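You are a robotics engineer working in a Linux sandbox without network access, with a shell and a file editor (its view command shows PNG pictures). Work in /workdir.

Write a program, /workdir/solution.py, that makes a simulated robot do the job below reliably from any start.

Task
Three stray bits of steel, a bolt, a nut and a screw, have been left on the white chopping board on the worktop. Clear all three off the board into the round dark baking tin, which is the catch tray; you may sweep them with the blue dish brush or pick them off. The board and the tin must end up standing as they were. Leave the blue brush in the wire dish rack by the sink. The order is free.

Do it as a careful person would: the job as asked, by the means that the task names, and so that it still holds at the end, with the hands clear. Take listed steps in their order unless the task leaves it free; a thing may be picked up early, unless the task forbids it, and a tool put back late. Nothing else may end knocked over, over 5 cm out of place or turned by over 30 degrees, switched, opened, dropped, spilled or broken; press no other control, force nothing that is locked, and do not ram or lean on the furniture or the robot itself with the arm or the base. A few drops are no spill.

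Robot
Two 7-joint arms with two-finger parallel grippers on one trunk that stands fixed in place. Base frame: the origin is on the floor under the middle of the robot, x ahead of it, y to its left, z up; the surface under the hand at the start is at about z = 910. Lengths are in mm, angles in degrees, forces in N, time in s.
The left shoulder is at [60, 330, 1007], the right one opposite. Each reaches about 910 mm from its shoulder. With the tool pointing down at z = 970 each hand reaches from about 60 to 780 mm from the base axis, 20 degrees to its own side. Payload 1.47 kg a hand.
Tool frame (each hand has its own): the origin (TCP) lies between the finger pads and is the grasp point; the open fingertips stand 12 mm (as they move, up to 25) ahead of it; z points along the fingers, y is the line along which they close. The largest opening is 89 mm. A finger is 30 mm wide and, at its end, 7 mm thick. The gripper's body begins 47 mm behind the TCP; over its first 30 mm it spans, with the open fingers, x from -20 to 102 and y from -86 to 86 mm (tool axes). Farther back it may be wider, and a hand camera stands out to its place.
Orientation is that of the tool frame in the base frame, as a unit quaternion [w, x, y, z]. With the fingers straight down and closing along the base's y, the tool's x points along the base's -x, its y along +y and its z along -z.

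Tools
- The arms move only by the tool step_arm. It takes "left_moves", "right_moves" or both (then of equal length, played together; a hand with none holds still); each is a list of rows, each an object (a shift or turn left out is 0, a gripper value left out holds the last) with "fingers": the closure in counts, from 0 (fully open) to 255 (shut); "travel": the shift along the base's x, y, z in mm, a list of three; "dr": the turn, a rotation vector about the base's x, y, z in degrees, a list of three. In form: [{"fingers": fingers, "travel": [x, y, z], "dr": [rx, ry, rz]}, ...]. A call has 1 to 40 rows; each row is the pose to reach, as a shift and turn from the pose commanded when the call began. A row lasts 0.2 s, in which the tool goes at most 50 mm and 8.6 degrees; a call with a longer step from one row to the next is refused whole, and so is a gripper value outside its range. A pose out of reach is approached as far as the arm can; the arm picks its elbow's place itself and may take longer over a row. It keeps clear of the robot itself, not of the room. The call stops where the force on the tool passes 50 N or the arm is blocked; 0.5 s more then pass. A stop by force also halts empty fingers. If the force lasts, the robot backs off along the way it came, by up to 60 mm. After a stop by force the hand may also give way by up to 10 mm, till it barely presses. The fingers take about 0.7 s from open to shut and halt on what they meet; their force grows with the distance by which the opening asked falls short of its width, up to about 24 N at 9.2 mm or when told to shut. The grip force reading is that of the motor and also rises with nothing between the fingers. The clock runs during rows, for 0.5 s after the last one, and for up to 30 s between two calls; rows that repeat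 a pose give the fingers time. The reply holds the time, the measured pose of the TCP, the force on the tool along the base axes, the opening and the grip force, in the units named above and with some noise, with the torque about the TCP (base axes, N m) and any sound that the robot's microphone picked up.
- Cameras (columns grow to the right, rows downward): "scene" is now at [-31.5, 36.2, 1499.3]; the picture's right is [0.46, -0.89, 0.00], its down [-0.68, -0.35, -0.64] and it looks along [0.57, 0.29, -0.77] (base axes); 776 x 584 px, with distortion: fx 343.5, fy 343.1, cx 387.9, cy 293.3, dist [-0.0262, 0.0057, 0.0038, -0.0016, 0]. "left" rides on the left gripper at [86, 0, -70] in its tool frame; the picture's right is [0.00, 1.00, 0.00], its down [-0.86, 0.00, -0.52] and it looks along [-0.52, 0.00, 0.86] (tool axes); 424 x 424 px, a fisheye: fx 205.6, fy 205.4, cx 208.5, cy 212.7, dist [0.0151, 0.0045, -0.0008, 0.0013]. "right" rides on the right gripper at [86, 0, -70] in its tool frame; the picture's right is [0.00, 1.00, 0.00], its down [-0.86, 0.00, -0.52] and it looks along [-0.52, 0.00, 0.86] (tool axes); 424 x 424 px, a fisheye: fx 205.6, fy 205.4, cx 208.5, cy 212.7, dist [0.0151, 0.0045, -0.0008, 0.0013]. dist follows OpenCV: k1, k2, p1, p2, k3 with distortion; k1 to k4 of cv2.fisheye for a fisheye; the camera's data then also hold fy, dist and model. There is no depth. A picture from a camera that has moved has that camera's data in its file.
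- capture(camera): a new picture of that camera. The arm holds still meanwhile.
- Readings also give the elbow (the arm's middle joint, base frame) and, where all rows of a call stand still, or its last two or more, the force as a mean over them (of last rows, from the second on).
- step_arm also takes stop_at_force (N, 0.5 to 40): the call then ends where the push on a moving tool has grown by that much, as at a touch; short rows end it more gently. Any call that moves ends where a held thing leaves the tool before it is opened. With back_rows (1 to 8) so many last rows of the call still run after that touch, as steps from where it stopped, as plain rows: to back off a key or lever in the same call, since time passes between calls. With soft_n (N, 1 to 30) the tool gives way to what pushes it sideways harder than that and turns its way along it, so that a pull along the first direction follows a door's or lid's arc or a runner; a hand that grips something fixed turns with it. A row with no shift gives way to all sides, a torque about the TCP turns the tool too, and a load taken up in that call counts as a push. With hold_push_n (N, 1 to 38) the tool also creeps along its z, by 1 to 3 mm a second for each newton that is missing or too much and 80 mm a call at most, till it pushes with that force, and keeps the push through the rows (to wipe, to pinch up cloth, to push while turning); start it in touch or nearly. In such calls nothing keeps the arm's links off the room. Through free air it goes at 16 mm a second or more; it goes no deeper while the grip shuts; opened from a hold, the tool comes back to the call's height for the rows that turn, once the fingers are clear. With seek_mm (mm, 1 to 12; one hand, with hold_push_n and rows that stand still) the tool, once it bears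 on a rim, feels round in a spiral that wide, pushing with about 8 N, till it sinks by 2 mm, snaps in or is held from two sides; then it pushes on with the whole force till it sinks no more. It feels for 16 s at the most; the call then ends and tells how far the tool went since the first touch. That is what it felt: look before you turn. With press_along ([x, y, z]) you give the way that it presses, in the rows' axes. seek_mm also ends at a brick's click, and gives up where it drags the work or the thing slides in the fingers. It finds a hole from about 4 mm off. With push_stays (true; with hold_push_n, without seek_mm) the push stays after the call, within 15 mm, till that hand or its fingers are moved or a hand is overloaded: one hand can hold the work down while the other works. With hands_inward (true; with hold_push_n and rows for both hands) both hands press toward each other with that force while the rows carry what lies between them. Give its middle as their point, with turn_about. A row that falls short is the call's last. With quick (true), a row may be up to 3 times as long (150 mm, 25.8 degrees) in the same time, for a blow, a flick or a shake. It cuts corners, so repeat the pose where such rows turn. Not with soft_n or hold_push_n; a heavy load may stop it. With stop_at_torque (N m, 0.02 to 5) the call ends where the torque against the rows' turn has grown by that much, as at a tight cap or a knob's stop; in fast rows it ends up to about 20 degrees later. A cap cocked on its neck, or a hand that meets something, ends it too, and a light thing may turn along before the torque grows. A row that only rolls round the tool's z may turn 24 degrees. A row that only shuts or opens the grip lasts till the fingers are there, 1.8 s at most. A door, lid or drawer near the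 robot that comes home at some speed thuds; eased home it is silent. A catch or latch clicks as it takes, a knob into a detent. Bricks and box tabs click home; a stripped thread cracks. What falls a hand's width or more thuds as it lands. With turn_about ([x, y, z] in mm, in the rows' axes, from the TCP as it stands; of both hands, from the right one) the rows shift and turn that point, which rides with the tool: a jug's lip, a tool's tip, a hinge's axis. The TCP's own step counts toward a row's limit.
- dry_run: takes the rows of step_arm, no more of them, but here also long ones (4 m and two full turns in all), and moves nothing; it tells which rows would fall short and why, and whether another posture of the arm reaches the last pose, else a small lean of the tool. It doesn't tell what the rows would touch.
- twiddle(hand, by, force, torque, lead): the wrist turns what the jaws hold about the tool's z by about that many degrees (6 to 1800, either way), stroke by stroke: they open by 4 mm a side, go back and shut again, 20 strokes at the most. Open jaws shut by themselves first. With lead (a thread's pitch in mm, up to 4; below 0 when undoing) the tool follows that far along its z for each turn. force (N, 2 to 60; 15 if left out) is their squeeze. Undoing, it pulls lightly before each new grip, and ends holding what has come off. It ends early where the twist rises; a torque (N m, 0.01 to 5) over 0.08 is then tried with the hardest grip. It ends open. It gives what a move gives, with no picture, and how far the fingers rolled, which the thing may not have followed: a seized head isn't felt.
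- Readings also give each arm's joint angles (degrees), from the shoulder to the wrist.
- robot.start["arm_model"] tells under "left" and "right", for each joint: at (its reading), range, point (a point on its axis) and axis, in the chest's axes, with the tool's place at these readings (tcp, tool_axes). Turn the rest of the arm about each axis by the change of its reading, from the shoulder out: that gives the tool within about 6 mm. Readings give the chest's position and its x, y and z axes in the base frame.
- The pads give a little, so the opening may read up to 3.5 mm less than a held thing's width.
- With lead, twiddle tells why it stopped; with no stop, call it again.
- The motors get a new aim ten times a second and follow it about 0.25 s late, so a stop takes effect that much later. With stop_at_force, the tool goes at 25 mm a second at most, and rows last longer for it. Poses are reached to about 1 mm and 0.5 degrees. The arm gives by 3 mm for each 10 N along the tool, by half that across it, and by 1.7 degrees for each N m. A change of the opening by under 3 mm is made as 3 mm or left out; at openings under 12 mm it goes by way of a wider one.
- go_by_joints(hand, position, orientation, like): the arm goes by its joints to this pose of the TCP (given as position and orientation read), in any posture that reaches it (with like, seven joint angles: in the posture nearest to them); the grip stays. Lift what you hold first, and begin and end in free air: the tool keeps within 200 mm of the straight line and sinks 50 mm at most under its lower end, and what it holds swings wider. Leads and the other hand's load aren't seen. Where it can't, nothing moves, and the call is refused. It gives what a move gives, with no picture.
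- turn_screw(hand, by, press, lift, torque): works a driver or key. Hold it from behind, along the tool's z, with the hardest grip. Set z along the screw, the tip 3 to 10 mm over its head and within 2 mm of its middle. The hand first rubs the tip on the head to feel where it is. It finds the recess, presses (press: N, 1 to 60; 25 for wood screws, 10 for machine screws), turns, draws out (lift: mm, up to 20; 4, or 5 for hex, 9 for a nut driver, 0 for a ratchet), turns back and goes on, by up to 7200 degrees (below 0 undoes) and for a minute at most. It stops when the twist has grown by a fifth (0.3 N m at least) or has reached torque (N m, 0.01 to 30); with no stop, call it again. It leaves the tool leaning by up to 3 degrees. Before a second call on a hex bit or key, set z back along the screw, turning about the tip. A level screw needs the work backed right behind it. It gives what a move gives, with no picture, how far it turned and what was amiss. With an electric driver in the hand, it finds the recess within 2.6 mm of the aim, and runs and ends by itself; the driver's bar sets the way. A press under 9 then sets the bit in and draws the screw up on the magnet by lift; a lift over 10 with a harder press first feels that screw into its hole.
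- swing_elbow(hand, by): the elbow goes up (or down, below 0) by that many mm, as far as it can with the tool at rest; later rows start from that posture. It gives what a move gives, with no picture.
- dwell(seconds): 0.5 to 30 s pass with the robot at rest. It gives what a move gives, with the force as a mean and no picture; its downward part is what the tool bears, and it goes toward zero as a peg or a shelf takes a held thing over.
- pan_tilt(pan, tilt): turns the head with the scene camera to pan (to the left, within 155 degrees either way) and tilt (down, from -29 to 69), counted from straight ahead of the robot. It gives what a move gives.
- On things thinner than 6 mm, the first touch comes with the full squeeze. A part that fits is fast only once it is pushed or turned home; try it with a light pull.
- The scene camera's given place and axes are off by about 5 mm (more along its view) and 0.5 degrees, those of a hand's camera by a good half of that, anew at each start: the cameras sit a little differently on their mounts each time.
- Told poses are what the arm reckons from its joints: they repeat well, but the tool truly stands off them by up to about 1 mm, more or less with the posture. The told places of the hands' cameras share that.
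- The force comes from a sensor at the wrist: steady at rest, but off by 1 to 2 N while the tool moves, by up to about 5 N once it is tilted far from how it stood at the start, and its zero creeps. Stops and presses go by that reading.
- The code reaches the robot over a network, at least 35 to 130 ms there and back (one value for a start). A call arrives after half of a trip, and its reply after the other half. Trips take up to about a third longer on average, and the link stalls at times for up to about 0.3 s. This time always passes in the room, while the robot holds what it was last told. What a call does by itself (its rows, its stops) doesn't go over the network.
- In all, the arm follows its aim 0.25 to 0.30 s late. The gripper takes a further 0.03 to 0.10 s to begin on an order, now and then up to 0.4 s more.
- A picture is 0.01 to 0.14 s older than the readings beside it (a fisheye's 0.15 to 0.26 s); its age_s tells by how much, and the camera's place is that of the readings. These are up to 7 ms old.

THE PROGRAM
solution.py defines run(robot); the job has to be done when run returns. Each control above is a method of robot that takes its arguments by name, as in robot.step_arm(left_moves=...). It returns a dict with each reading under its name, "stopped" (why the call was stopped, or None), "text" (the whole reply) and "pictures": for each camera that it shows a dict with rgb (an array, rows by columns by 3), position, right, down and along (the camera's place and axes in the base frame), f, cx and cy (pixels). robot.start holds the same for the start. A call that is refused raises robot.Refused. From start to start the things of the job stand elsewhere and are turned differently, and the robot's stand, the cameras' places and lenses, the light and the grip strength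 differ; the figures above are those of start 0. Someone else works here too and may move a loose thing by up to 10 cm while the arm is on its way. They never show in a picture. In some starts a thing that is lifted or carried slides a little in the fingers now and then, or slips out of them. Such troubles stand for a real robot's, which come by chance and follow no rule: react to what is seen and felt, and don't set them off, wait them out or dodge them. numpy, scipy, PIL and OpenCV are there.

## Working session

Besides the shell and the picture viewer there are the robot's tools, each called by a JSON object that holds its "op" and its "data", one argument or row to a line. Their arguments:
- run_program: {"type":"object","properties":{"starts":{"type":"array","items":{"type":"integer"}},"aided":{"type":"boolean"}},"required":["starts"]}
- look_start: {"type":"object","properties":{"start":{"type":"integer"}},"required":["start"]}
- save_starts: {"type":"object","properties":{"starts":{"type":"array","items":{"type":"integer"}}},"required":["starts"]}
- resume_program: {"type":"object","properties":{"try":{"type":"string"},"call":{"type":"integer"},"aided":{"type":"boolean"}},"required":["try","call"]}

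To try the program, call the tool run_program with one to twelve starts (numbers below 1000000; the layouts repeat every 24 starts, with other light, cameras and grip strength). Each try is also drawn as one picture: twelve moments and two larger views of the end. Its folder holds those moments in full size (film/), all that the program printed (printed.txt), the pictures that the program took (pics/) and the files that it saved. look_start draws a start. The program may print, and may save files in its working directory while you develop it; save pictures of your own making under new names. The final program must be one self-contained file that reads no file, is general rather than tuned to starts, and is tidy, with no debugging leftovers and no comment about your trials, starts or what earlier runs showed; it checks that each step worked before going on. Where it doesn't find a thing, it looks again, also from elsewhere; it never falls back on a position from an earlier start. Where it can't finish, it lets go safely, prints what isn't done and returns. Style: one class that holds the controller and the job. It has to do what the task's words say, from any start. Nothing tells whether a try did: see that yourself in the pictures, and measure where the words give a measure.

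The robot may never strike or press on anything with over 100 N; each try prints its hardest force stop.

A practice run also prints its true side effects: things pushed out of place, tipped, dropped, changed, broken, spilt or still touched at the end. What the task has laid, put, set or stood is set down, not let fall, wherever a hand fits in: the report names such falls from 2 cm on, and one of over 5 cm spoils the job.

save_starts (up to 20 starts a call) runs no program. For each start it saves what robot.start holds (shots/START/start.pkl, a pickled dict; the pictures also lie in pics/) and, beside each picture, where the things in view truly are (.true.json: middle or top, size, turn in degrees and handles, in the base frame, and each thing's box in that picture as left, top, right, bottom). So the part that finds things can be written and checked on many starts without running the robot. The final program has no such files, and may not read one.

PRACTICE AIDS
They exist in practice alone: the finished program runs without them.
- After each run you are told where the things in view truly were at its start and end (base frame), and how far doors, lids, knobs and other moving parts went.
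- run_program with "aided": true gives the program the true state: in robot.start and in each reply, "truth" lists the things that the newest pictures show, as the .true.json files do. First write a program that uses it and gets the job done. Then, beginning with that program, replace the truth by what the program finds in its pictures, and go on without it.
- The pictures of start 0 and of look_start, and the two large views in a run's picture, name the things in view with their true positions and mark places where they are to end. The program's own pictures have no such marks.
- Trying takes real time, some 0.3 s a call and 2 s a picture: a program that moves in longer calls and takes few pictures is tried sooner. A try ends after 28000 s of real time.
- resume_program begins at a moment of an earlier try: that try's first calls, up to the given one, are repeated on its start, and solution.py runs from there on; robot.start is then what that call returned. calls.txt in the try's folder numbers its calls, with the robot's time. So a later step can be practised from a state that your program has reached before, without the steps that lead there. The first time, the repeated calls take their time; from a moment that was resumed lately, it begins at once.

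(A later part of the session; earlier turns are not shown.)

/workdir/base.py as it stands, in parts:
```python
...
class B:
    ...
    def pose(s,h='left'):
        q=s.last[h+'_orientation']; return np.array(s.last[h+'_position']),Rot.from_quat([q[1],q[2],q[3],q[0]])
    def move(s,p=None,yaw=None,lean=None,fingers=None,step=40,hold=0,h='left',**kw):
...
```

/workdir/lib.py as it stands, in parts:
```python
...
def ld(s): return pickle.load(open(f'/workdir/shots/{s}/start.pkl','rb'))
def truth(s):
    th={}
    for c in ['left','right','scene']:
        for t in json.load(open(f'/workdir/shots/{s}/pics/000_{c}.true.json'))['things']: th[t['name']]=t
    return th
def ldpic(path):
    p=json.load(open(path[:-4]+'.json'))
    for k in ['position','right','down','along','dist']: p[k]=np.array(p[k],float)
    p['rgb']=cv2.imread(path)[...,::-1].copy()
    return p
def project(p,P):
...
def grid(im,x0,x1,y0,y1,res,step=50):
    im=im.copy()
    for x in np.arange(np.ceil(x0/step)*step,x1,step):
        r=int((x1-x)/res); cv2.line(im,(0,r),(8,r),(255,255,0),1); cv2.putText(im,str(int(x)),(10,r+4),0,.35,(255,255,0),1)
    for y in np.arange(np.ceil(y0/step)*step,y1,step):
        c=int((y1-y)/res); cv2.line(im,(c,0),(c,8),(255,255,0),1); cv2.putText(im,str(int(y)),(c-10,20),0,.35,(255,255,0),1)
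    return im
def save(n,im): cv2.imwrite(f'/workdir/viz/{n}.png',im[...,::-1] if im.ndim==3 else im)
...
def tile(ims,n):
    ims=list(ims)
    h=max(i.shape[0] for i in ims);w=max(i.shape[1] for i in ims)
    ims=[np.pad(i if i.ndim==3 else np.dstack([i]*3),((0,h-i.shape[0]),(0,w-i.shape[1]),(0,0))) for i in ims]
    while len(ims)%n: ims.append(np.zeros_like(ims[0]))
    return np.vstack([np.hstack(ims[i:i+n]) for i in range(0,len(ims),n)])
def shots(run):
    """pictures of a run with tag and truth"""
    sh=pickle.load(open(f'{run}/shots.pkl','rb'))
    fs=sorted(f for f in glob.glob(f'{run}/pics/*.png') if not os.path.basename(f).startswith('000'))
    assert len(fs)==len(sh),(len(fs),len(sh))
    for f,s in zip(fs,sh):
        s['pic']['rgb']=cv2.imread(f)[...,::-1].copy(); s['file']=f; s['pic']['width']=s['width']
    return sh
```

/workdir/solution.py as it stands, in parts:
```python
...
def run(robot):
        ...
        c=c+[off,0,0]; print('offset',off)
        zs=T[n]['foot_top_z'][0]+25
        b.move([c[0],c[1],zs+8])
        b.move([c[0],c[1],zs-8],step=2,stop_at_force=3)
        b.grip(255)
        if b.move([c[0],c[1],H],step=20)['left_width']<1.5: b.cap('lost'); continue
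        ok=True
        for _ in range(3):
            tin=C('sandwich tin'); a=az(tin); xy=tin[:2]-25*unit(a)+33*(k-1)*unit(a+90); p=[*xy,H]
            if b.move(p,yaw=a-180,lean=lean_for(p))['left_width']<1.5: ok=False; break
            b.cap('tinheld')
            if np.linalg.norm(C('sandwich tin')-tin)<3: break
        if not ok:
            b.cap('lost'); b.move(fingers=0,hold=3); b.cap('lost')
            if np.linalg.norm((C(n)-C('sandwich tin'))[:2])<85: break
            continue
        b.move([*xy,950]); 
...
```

View /workdir/viz/t.png

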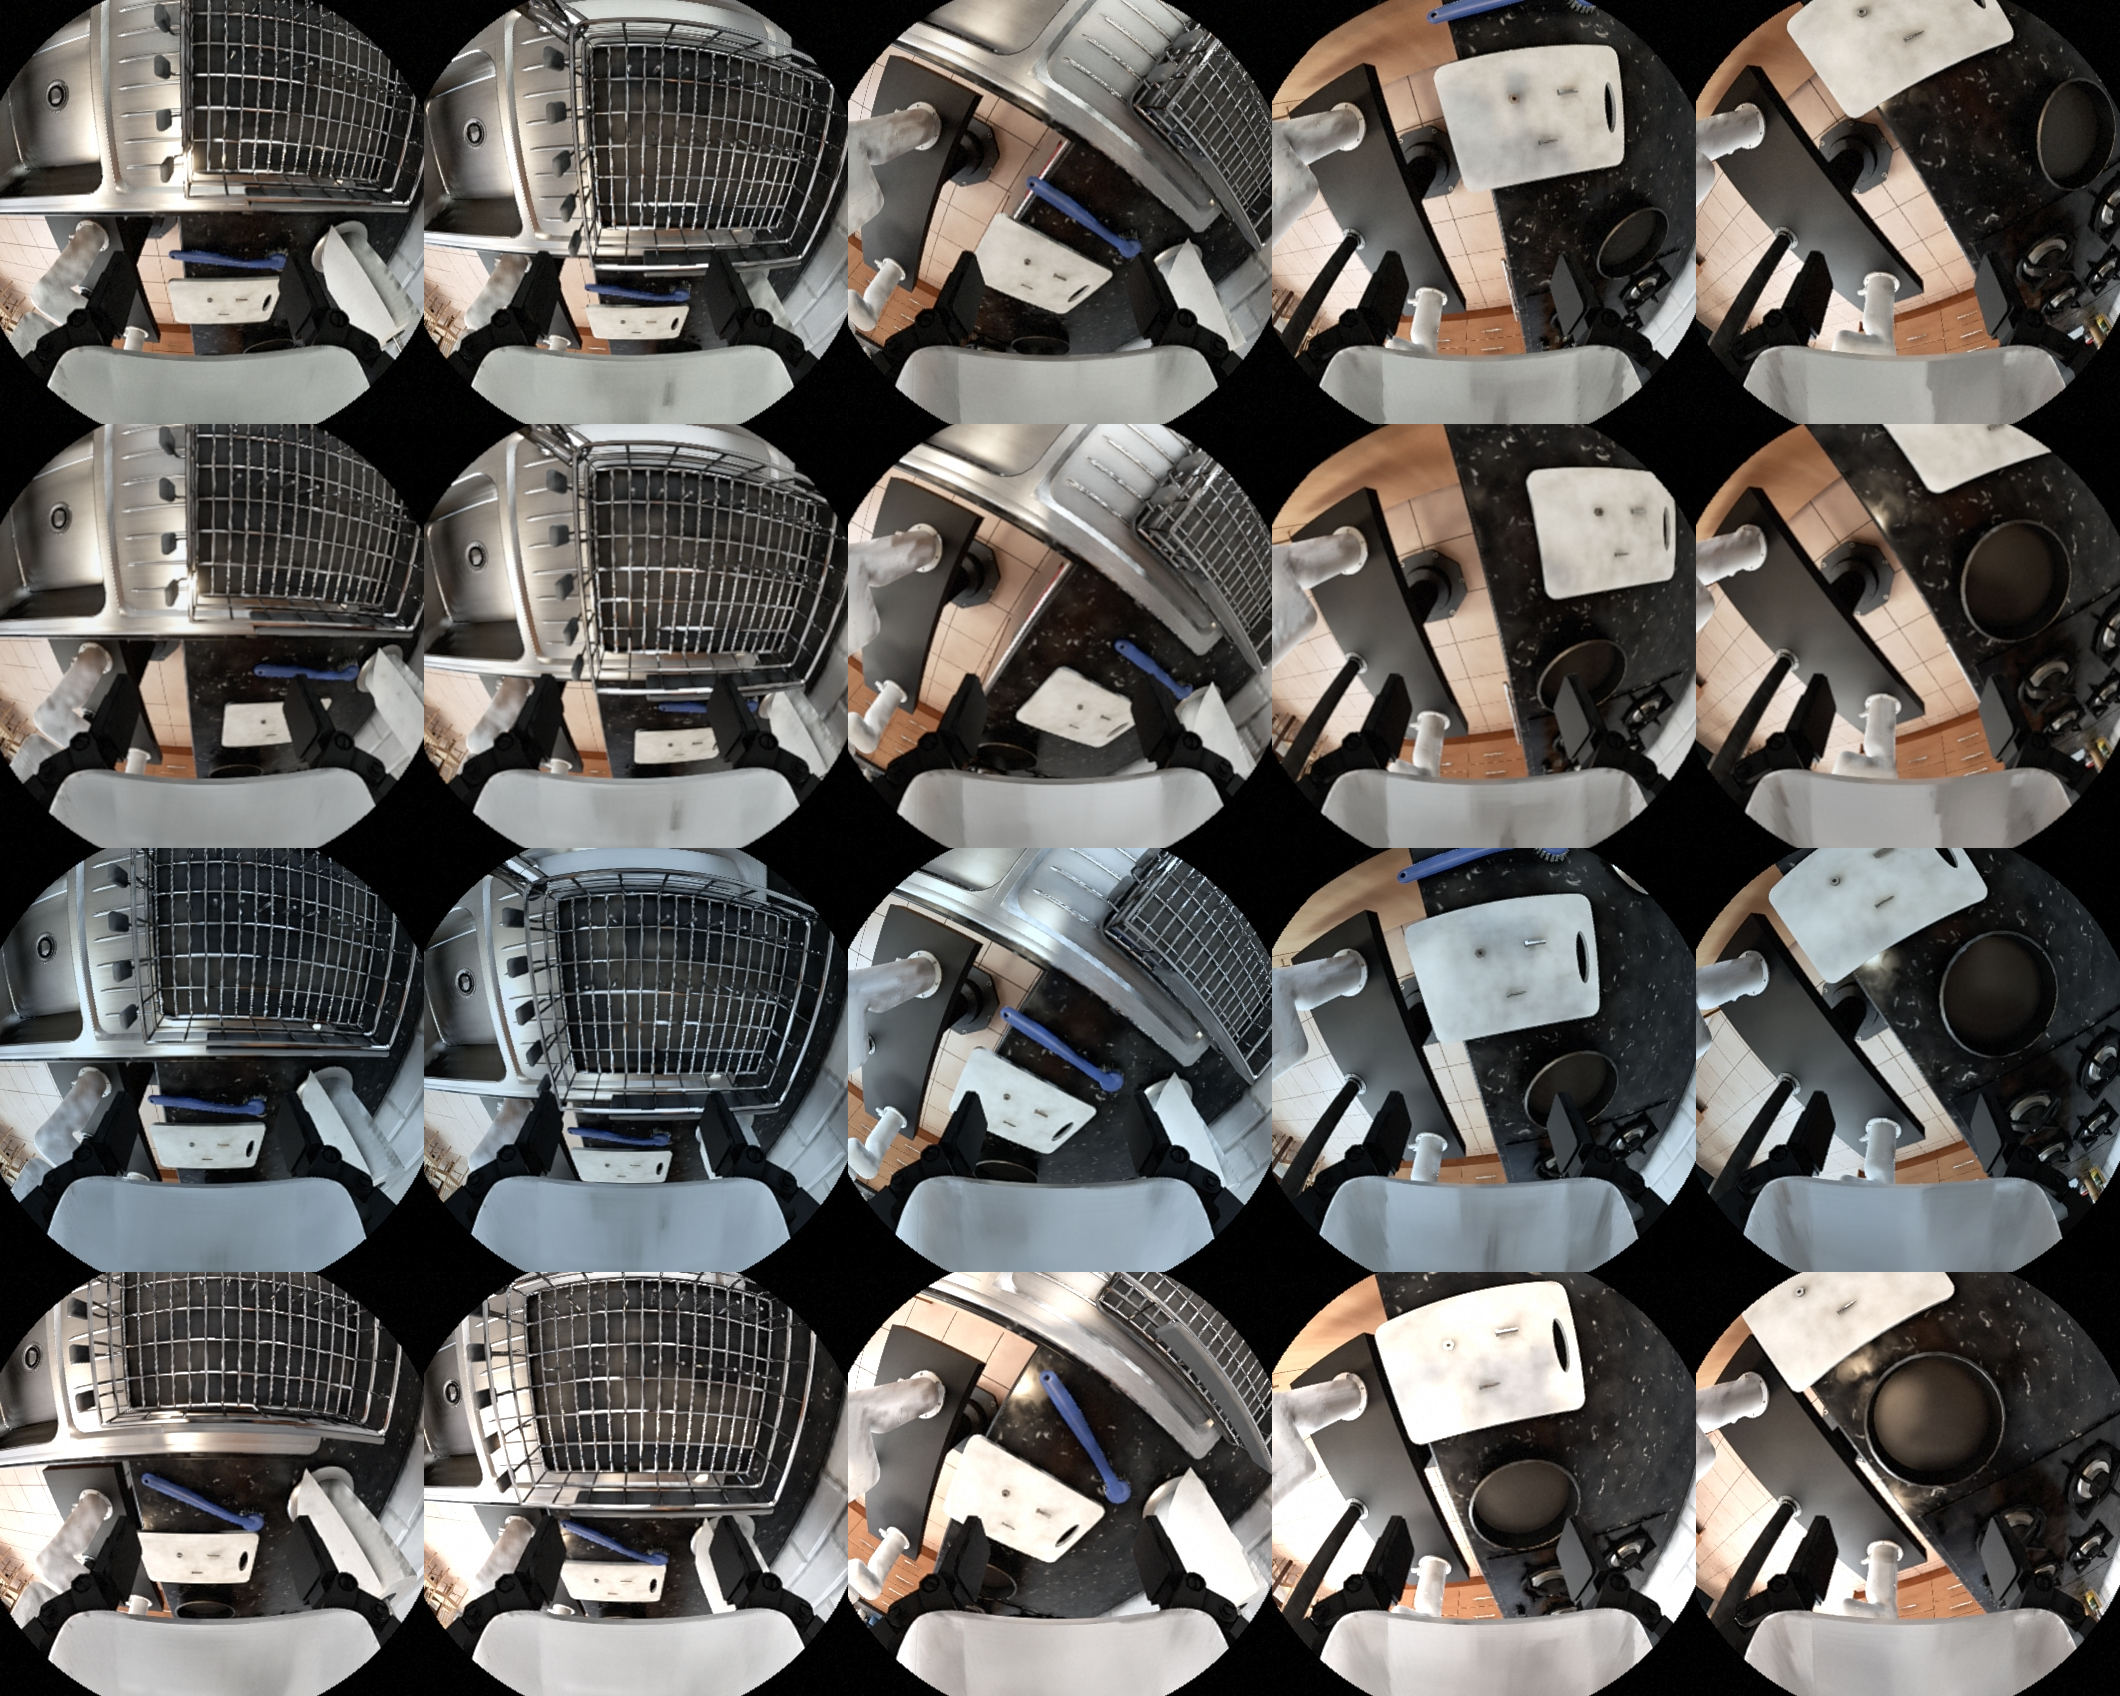

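```bash
cd /workdir; cat > proto.py <<'E'
from lib import *
from scipy.spatial.transform import Rotation as Rot
def view(s):
    v=dict(s['pic']); q=s['q']; v['tcp']=np.array(s['tcp']); v['axes']=Rot.from_quat([q[1],q[2],q[3],q[0]]).as_matrix(); v['width']=s['width']; return v
def startview(n,c='left'):
    d=ld(n); return view(dict(pic=d['pictures'][c],q=d[c+'_orientation'],tcp=d[c+'_position'],width=d[c+'_width']))
def sample(v,im,P):
    uv=project(v,P).astype(np.float32)
    out=cv2.remap(im,uv[...,0],uv[...,1],cv2.INTER_LINEAR)
    ok=(uv.min(-1)>1)&(uv.max(-1)<422)&(np.hypot(uv[...,0]-v['cx'],uv[...,1]-v['cy'])<1.13*v['f'])
    d=(P-v['position'])@v['axes']; c=(v['position']-v['tcp'])@v['axes']
    back=np.maximum(-d[...,0],1e-6); t1=(c[0]-19)/back; t2=np.minimum((c[0]+19)/back,(30-c[2])/np.maximum(d[...,2],1e-6))
    z1=c[2]+t1*d[...,2]; y=np.abs(d[...,1]); g=v['width']/2
    fin=(z1<30)&(y*t2>g-5)&((y*t1<g+20)|(z1<-15))
    return out,ok&~fin&(z1>-35)
def plan(v,im,z,c,half,res):
    a=np.arange(-half,half+res/2,res); X,Y=np.meshgrid(c[0]+a,c[1]+a,indexing='ij')
    return sample(v,im,np.dstack([X,Y,np.full_like(X,z)]))
def gray(v): return v['rgb'].astype(np.float32).mean(-1)
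def disk(d): return cv2.getStructuringElement(cv2.MORPH_ELLIPSE,(d,d))
def show(a,lo=None,hi=None):
    a=a[::-1,::-1]
    if a.ndim==3: return np.ascontiguousarray(a)
    lo=a.min() if lo is None else lo; hi=a.max() if hi is None else hi
    return (np.clip((a-lo)/(hi-lo),0,1)*255).astype(np.uint8)
def peaks(S,c,res,excl):
    h=(S.shape[0]-1)//2
    i,j=np.unravel_index(S.argmax(),S.shape); I,J=np.indices(S.shape)
    return np.array([c[0]+(i-h)*res,c[1]+(j-h)*res]),float(S[i,j]),float(S[np.hypot(I-i,J-j)*res>excl].max())
def tin(vs,c,half,dbg=None):
    res=2; a=np.arange(-54,55)*res; r=np.hypot(*np.meshgrid(a,a))
    ring=lambda R,w:(lambda k:k/k.sum())(np.exp(-((r-R)/w)**2/2).astype(np.float32))
    num=den=0
    for v in vs:
        g,ok=plan(v,np.log(gray(v)+12),955,c,half,res)
        g=cv2.GaussianBlur(g,(0,0),.7)
        f=np.minimum(cv2.morphologyEx(g,cv2.MORPH_TOPHAT,disk(7)),.5)*ok
        if dbg is not None: dbg.append(show(g*ok,2.3,5.5)); dbg.append(show(f))
        F=lambda a,k:cv2.filter2D(a.astype(np.float32),-1,k,borderType=cv2.BORDER_CONSTANT)
        m=lambda k:F(f,k)/(F(ok,k)+1e-3)
        w=F(ok,ring(R0,1.5))
        num=num+w*(m(ring(R0,1.5))-.6*m(ring(R0-9,2))-.4*m(ring(R0+9,2))); den=den+w
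    return num/np.maximum(den,.6*max(1,len(vs)/2))
R0=93
if __name__=='__main__':
    dbg=[]
    for r in [2,3,5,8]:
        sh=shots(f'runs/005_start{r}')
        t=np.array(sh[5]['truth']['sandwich tin']['centre'][:2])
        for R0 in (90,91.5,93,94.5):
            p,s,s2=peaks(tin([view(s) for s in sh[4:6]],(550,50),400),(550,50),2,25); print(r,R0,p-t,round(s,3),round(s2,3),end=' | ')
        print(); R0=93
        for s in sh:
            if s['tag'] in('tinheld','tin','board'):
                p,a,b=peaks(tin([view(s)],t,250,dbg if s['tag']=='tinheld' and len(dbg)<4*(1+[2,3,5,8].index(r)) else None),t,2,25); print('   ',s['tag'],p-t,round(a,2),round(b,2),end='')
        print()
    save('t',tile(dbg,8))
    for n in range(14):
        t=np.array(truth(n)['sandwich tin']['centre'][:2])
        p,s,s2=peaks(tin([startview(n,'right')],(550,50),400),(550,50),2,25); print(n,p-t,round(s,3),round(s2,3),end=' | ')
E
python3 proto.py
```

```text
2 90 [-12.  -3.] 0.114 0.065 | 2 91.5 [-6. -1.] 0.148 0.065 | 2 93 [-6. -3.] 0.219 0.063 | 2 94.5 [-6. -3.] 0.268 0.06 | 
    board [-220.  186.] 0.04 0.03    tinheld [0. 0.] 0.28 0.07    tin [0. 2.] 0.21 0.07    board [-220.  190.] 0.04 0.04    tinheld [-2.  0.] 0.28 0.06    tin [0. 2.] 0.2 0.07    board [-220.  188.] 0.04 0.04    tinheld [2. 2.] 0.27 0.08    tin [0. 2.] 0.21 0.07
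3 90 [10. -1.] 0.117 0.068 | 3 91.5 [ 8. -1.] 0.134 0.068 | 3 93 [ 4. -3.] 0.192 0.069 | 3 94.5 [ 2. -3.] 0.305 0.067 | 
    board [-2. -4.] 0.09 0.07    tinheld [ 0. -4.] 0.3 0.07    tin [ 2. -4.] 0.15 0.07    board [-2. -4.] 0.09 0.07    tinheld [ 0. -6.] 0.18 0.09    tin [ 2. -4.] 0.15 0.08    board [2. 0.] 0.09 0.07    tinheld [ 2. -2.] 0.24 0.08    tin [ 2. -4.] 0.15 0.07
5 90 [-6.  7.] 0.199 0.07 | 5 91.5 [-4.  5.] 0.28 0.068 | 5 93 [-4.  3.] 0.36 0.066 | 5 94.5 [-4.  3.] 0.365 0.065 | 
    board [-4. 10.] 0.17 0.06    tinheld [0. 2.] 0.28 0.07    tin [0. 2.] 0.24 0.06    board [-4. 12.] 0.16 0.07    tinheld [0. 4.] 0.24 0.07    tin [-2.  2.] 0.23 0.06    board [-4. 10.] 0.16 0.06    tinheld [2. 2.] 0.28 0.06    tin [0. 4.] 0.23 0.06
8 90 [-2.  7.] 0.137 0.067 | 8 91.5 [2. 7.] 0.179 0.064 | 8 93 [4. 3.] 0.25 0.062 | 8 94.5 [4. 3.] 0.318 0.061 | 
    board [ 0. -2.] 0.2 0.07    tinheld [ 2. -8.] 0.28 0.08    tin [ 0. -4.] 0.19 0.08    board [ 0. -2.] 0.2 0.06    tinheld [ 2. -6.] 0.2 0.06    tin [ 2. -6.] 0.19 0.06    board [ 2. -2.] 0.19 0.07    tinheld [ 2. -6.] 0.24 0.07    tin [ 0. -4.] 0.18 0.07
0 [ 0. -1.] 0.345 0.092 | 1 [-1. -1.] 0.3 0.078 | 2 [ 0. -5.] 0.154 0.113 | 3 [-4.  1.] 0.271 0.092 | 4 [-8.  1.] 0.216 0.118 | 5 [-2.  1.] 0.193 0.099 | 6 [-4. -5.] 0.222 0.123 | 7 [-4.  2.] 0.243 0.133 | 8 [-2. -3.] 0.145 0.098 | 9 [-11.   2.] 0.323 0.088 | 10 [-6.  0.] 0.336 0.095 | 11 [-3. -1.] 0.179 0.102 | 12 [-5. -4.] 0.202 0.106 | 13 [-4.  1.] 0.221 0.104 | 
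```

View /workdir/viz/t.png

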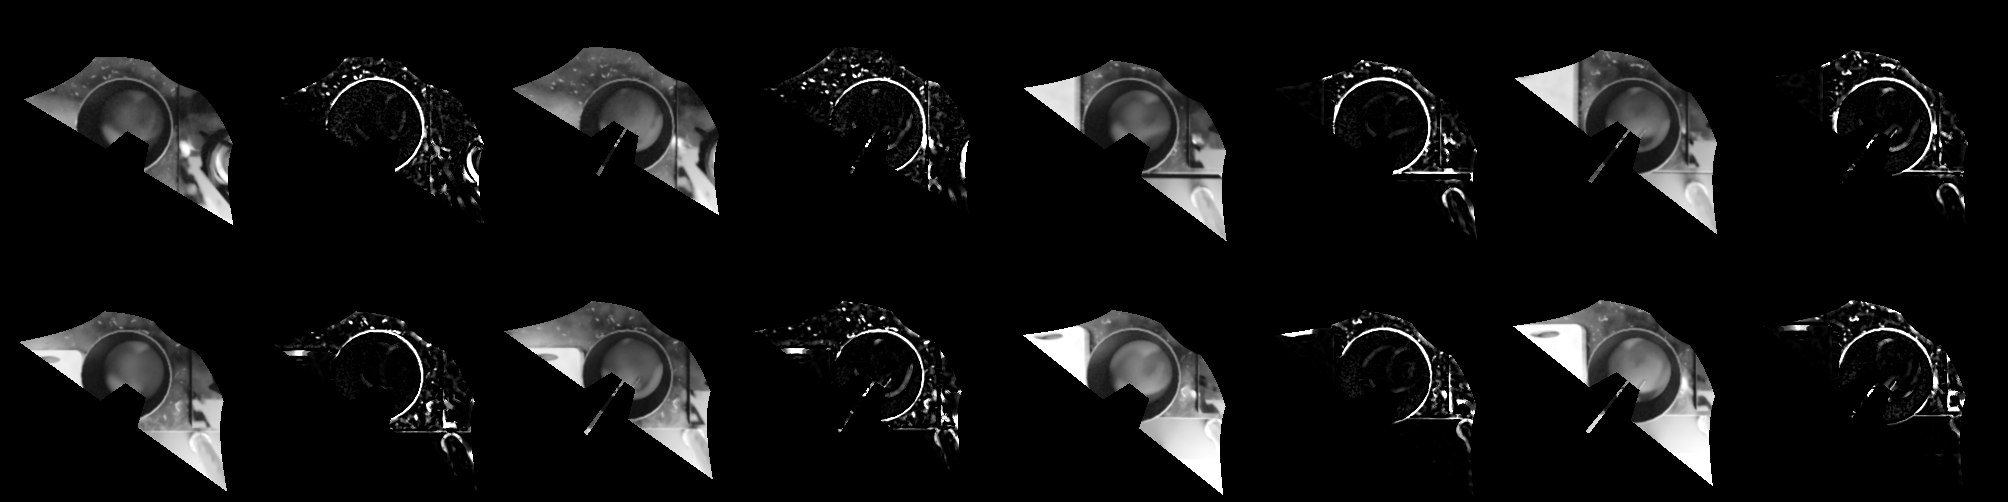

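```bash
cd /workdir; cat > proto2.py <<'E'
from proto import *
dbg=[]
for r in [2,5,8]:
    sh=shots(f'runs/005_start{r}')
    t=np.array(sh[1]['truth']['dish rack']['top'][:2])+[0,66]
    for z in (939,1033):
        fs=[]
        for s in sh[:2]:
            v=view(s); g,ok=plan(v,np.log(gray(v)+20),z,t,225,1)
            g=cv2.GaussianBlur(g,(0,0),1)
            f=np.minimum(cv2.morphologyEx(g,cv2.MORPH_TOPHAT,disk(13)),.7)*ok; fs.append(f)
        im=np.dstack([show(fs[0]),show(fs[1]),show(fs[1])])
        dbg.append(grid(im,-225,225,-225,225,1))
        if z==939:
            m=np.minimum(*fs); from scipy.signal import find_peaks
            px=m[:,150:330].mean(1); py=m[100:350].mean(0)
            print(r,find_peaks(px,prominence=.05)[0]-225,find_peaks(py,prominence=.05)[0]-225)
save('t',tile([dbg[i] for i in (0,2,4,1,3,5)],3))
E
python3 proto2.py
```

```text
2 [-200 -192 -186 -173 -151 -129 -106  -83  -61  -38  -15    8   31   54
   77  100  123  146  169] [-188 -140 -127  -96  -49   -3   44   89]
5 [-207 -183 -176 -169 -147 -125 -103  -81  -59  -37  -14    8   30   53
   76   98  121  144  166  211] [-179 -161  -92  -46   -1   45   90]
8 [-165 -144 -121  -99  -77  -54  -31   -9   14   37   60   83  106  129
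  152  176  215] [-170 -155 -134  -89  -43    4   51]
```

View /workdir/viz/t.png

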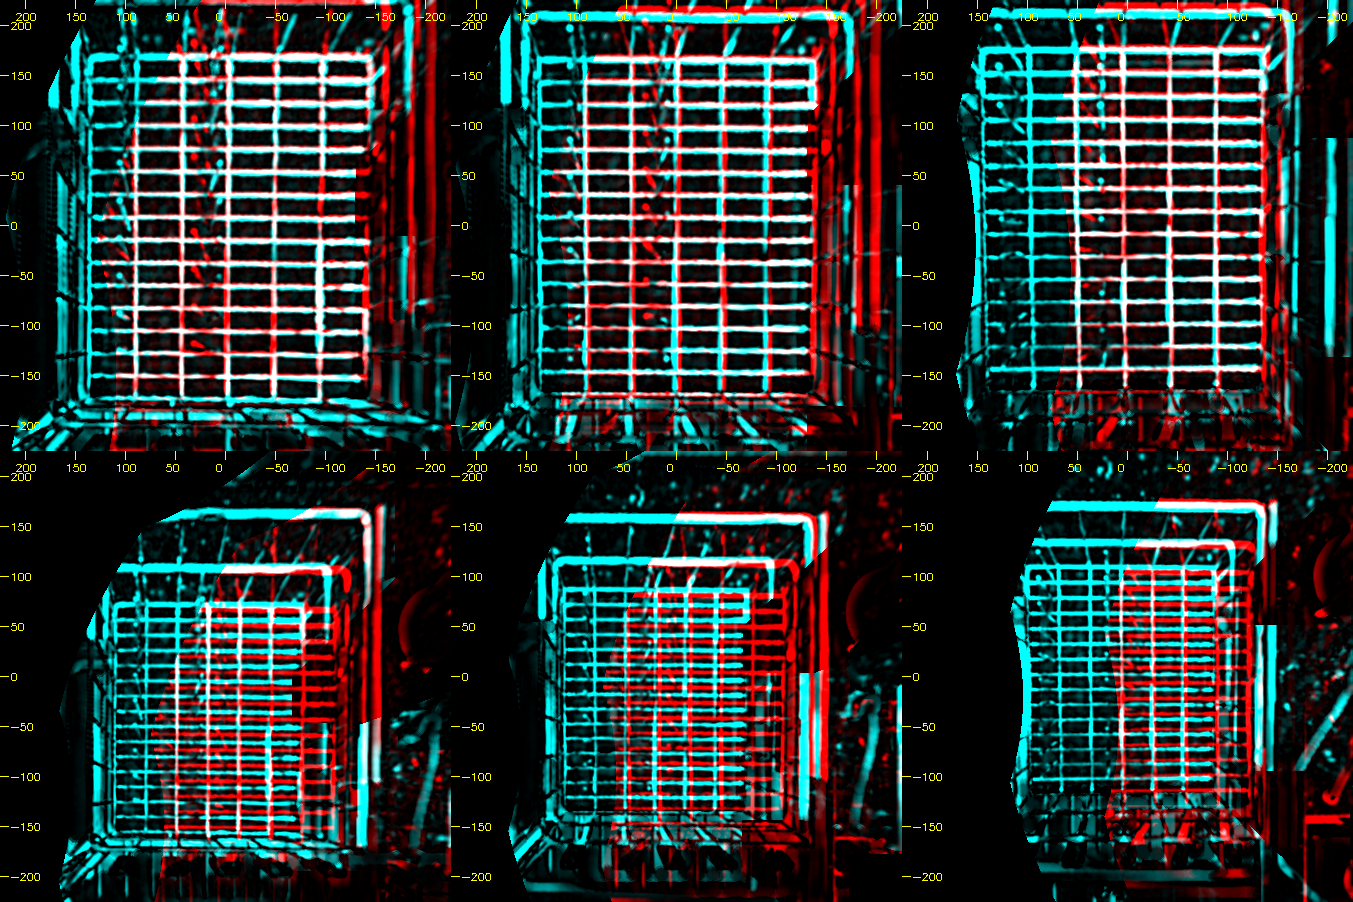

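```bash
cd /workdir; cat > proto3.py <<'E'
from proto import *
from scipy import ndimage as ndi
dbg=[]
def contrast(v,z,c,half):
    g,ok=plan(v,np.log(gray(v)+20),z,c,half,1)
    g=cv2.GaussianBlur(g,(0,0),.6)
    bg=cv2.medianBlur(np.clip((g-3)*97,0,255).astype(np.uint8),21)/97+3
    gr=cv2.morphologyEx(g,cv2.MORPH_GRADIENT,disk(3))
    return g*ok,np.abs(g-bg)*ok,gr*ok
for r in [2,3,5,8]:
    sh=shots(f'runs/005_start{r}')
    t=np.array(sh[5]['truth']['chopping board']['centre'][:2])
    bits=[s for s in sh if s['tag']=='bit']
    L=[sh[4],sh[6],bits[0],bits[1]]
    o=[contrast(view(s),924,t,100) for s in L]
    for a in o: dbg+= [show(a[0],4.2,5.7),show(a[1],0,.5),show(a[2],0,.5)]
save('t',tile([d[20:-20,25:-25] for d in dbg],12))
E
python3 proto3.py
```

```text
(no output)
```

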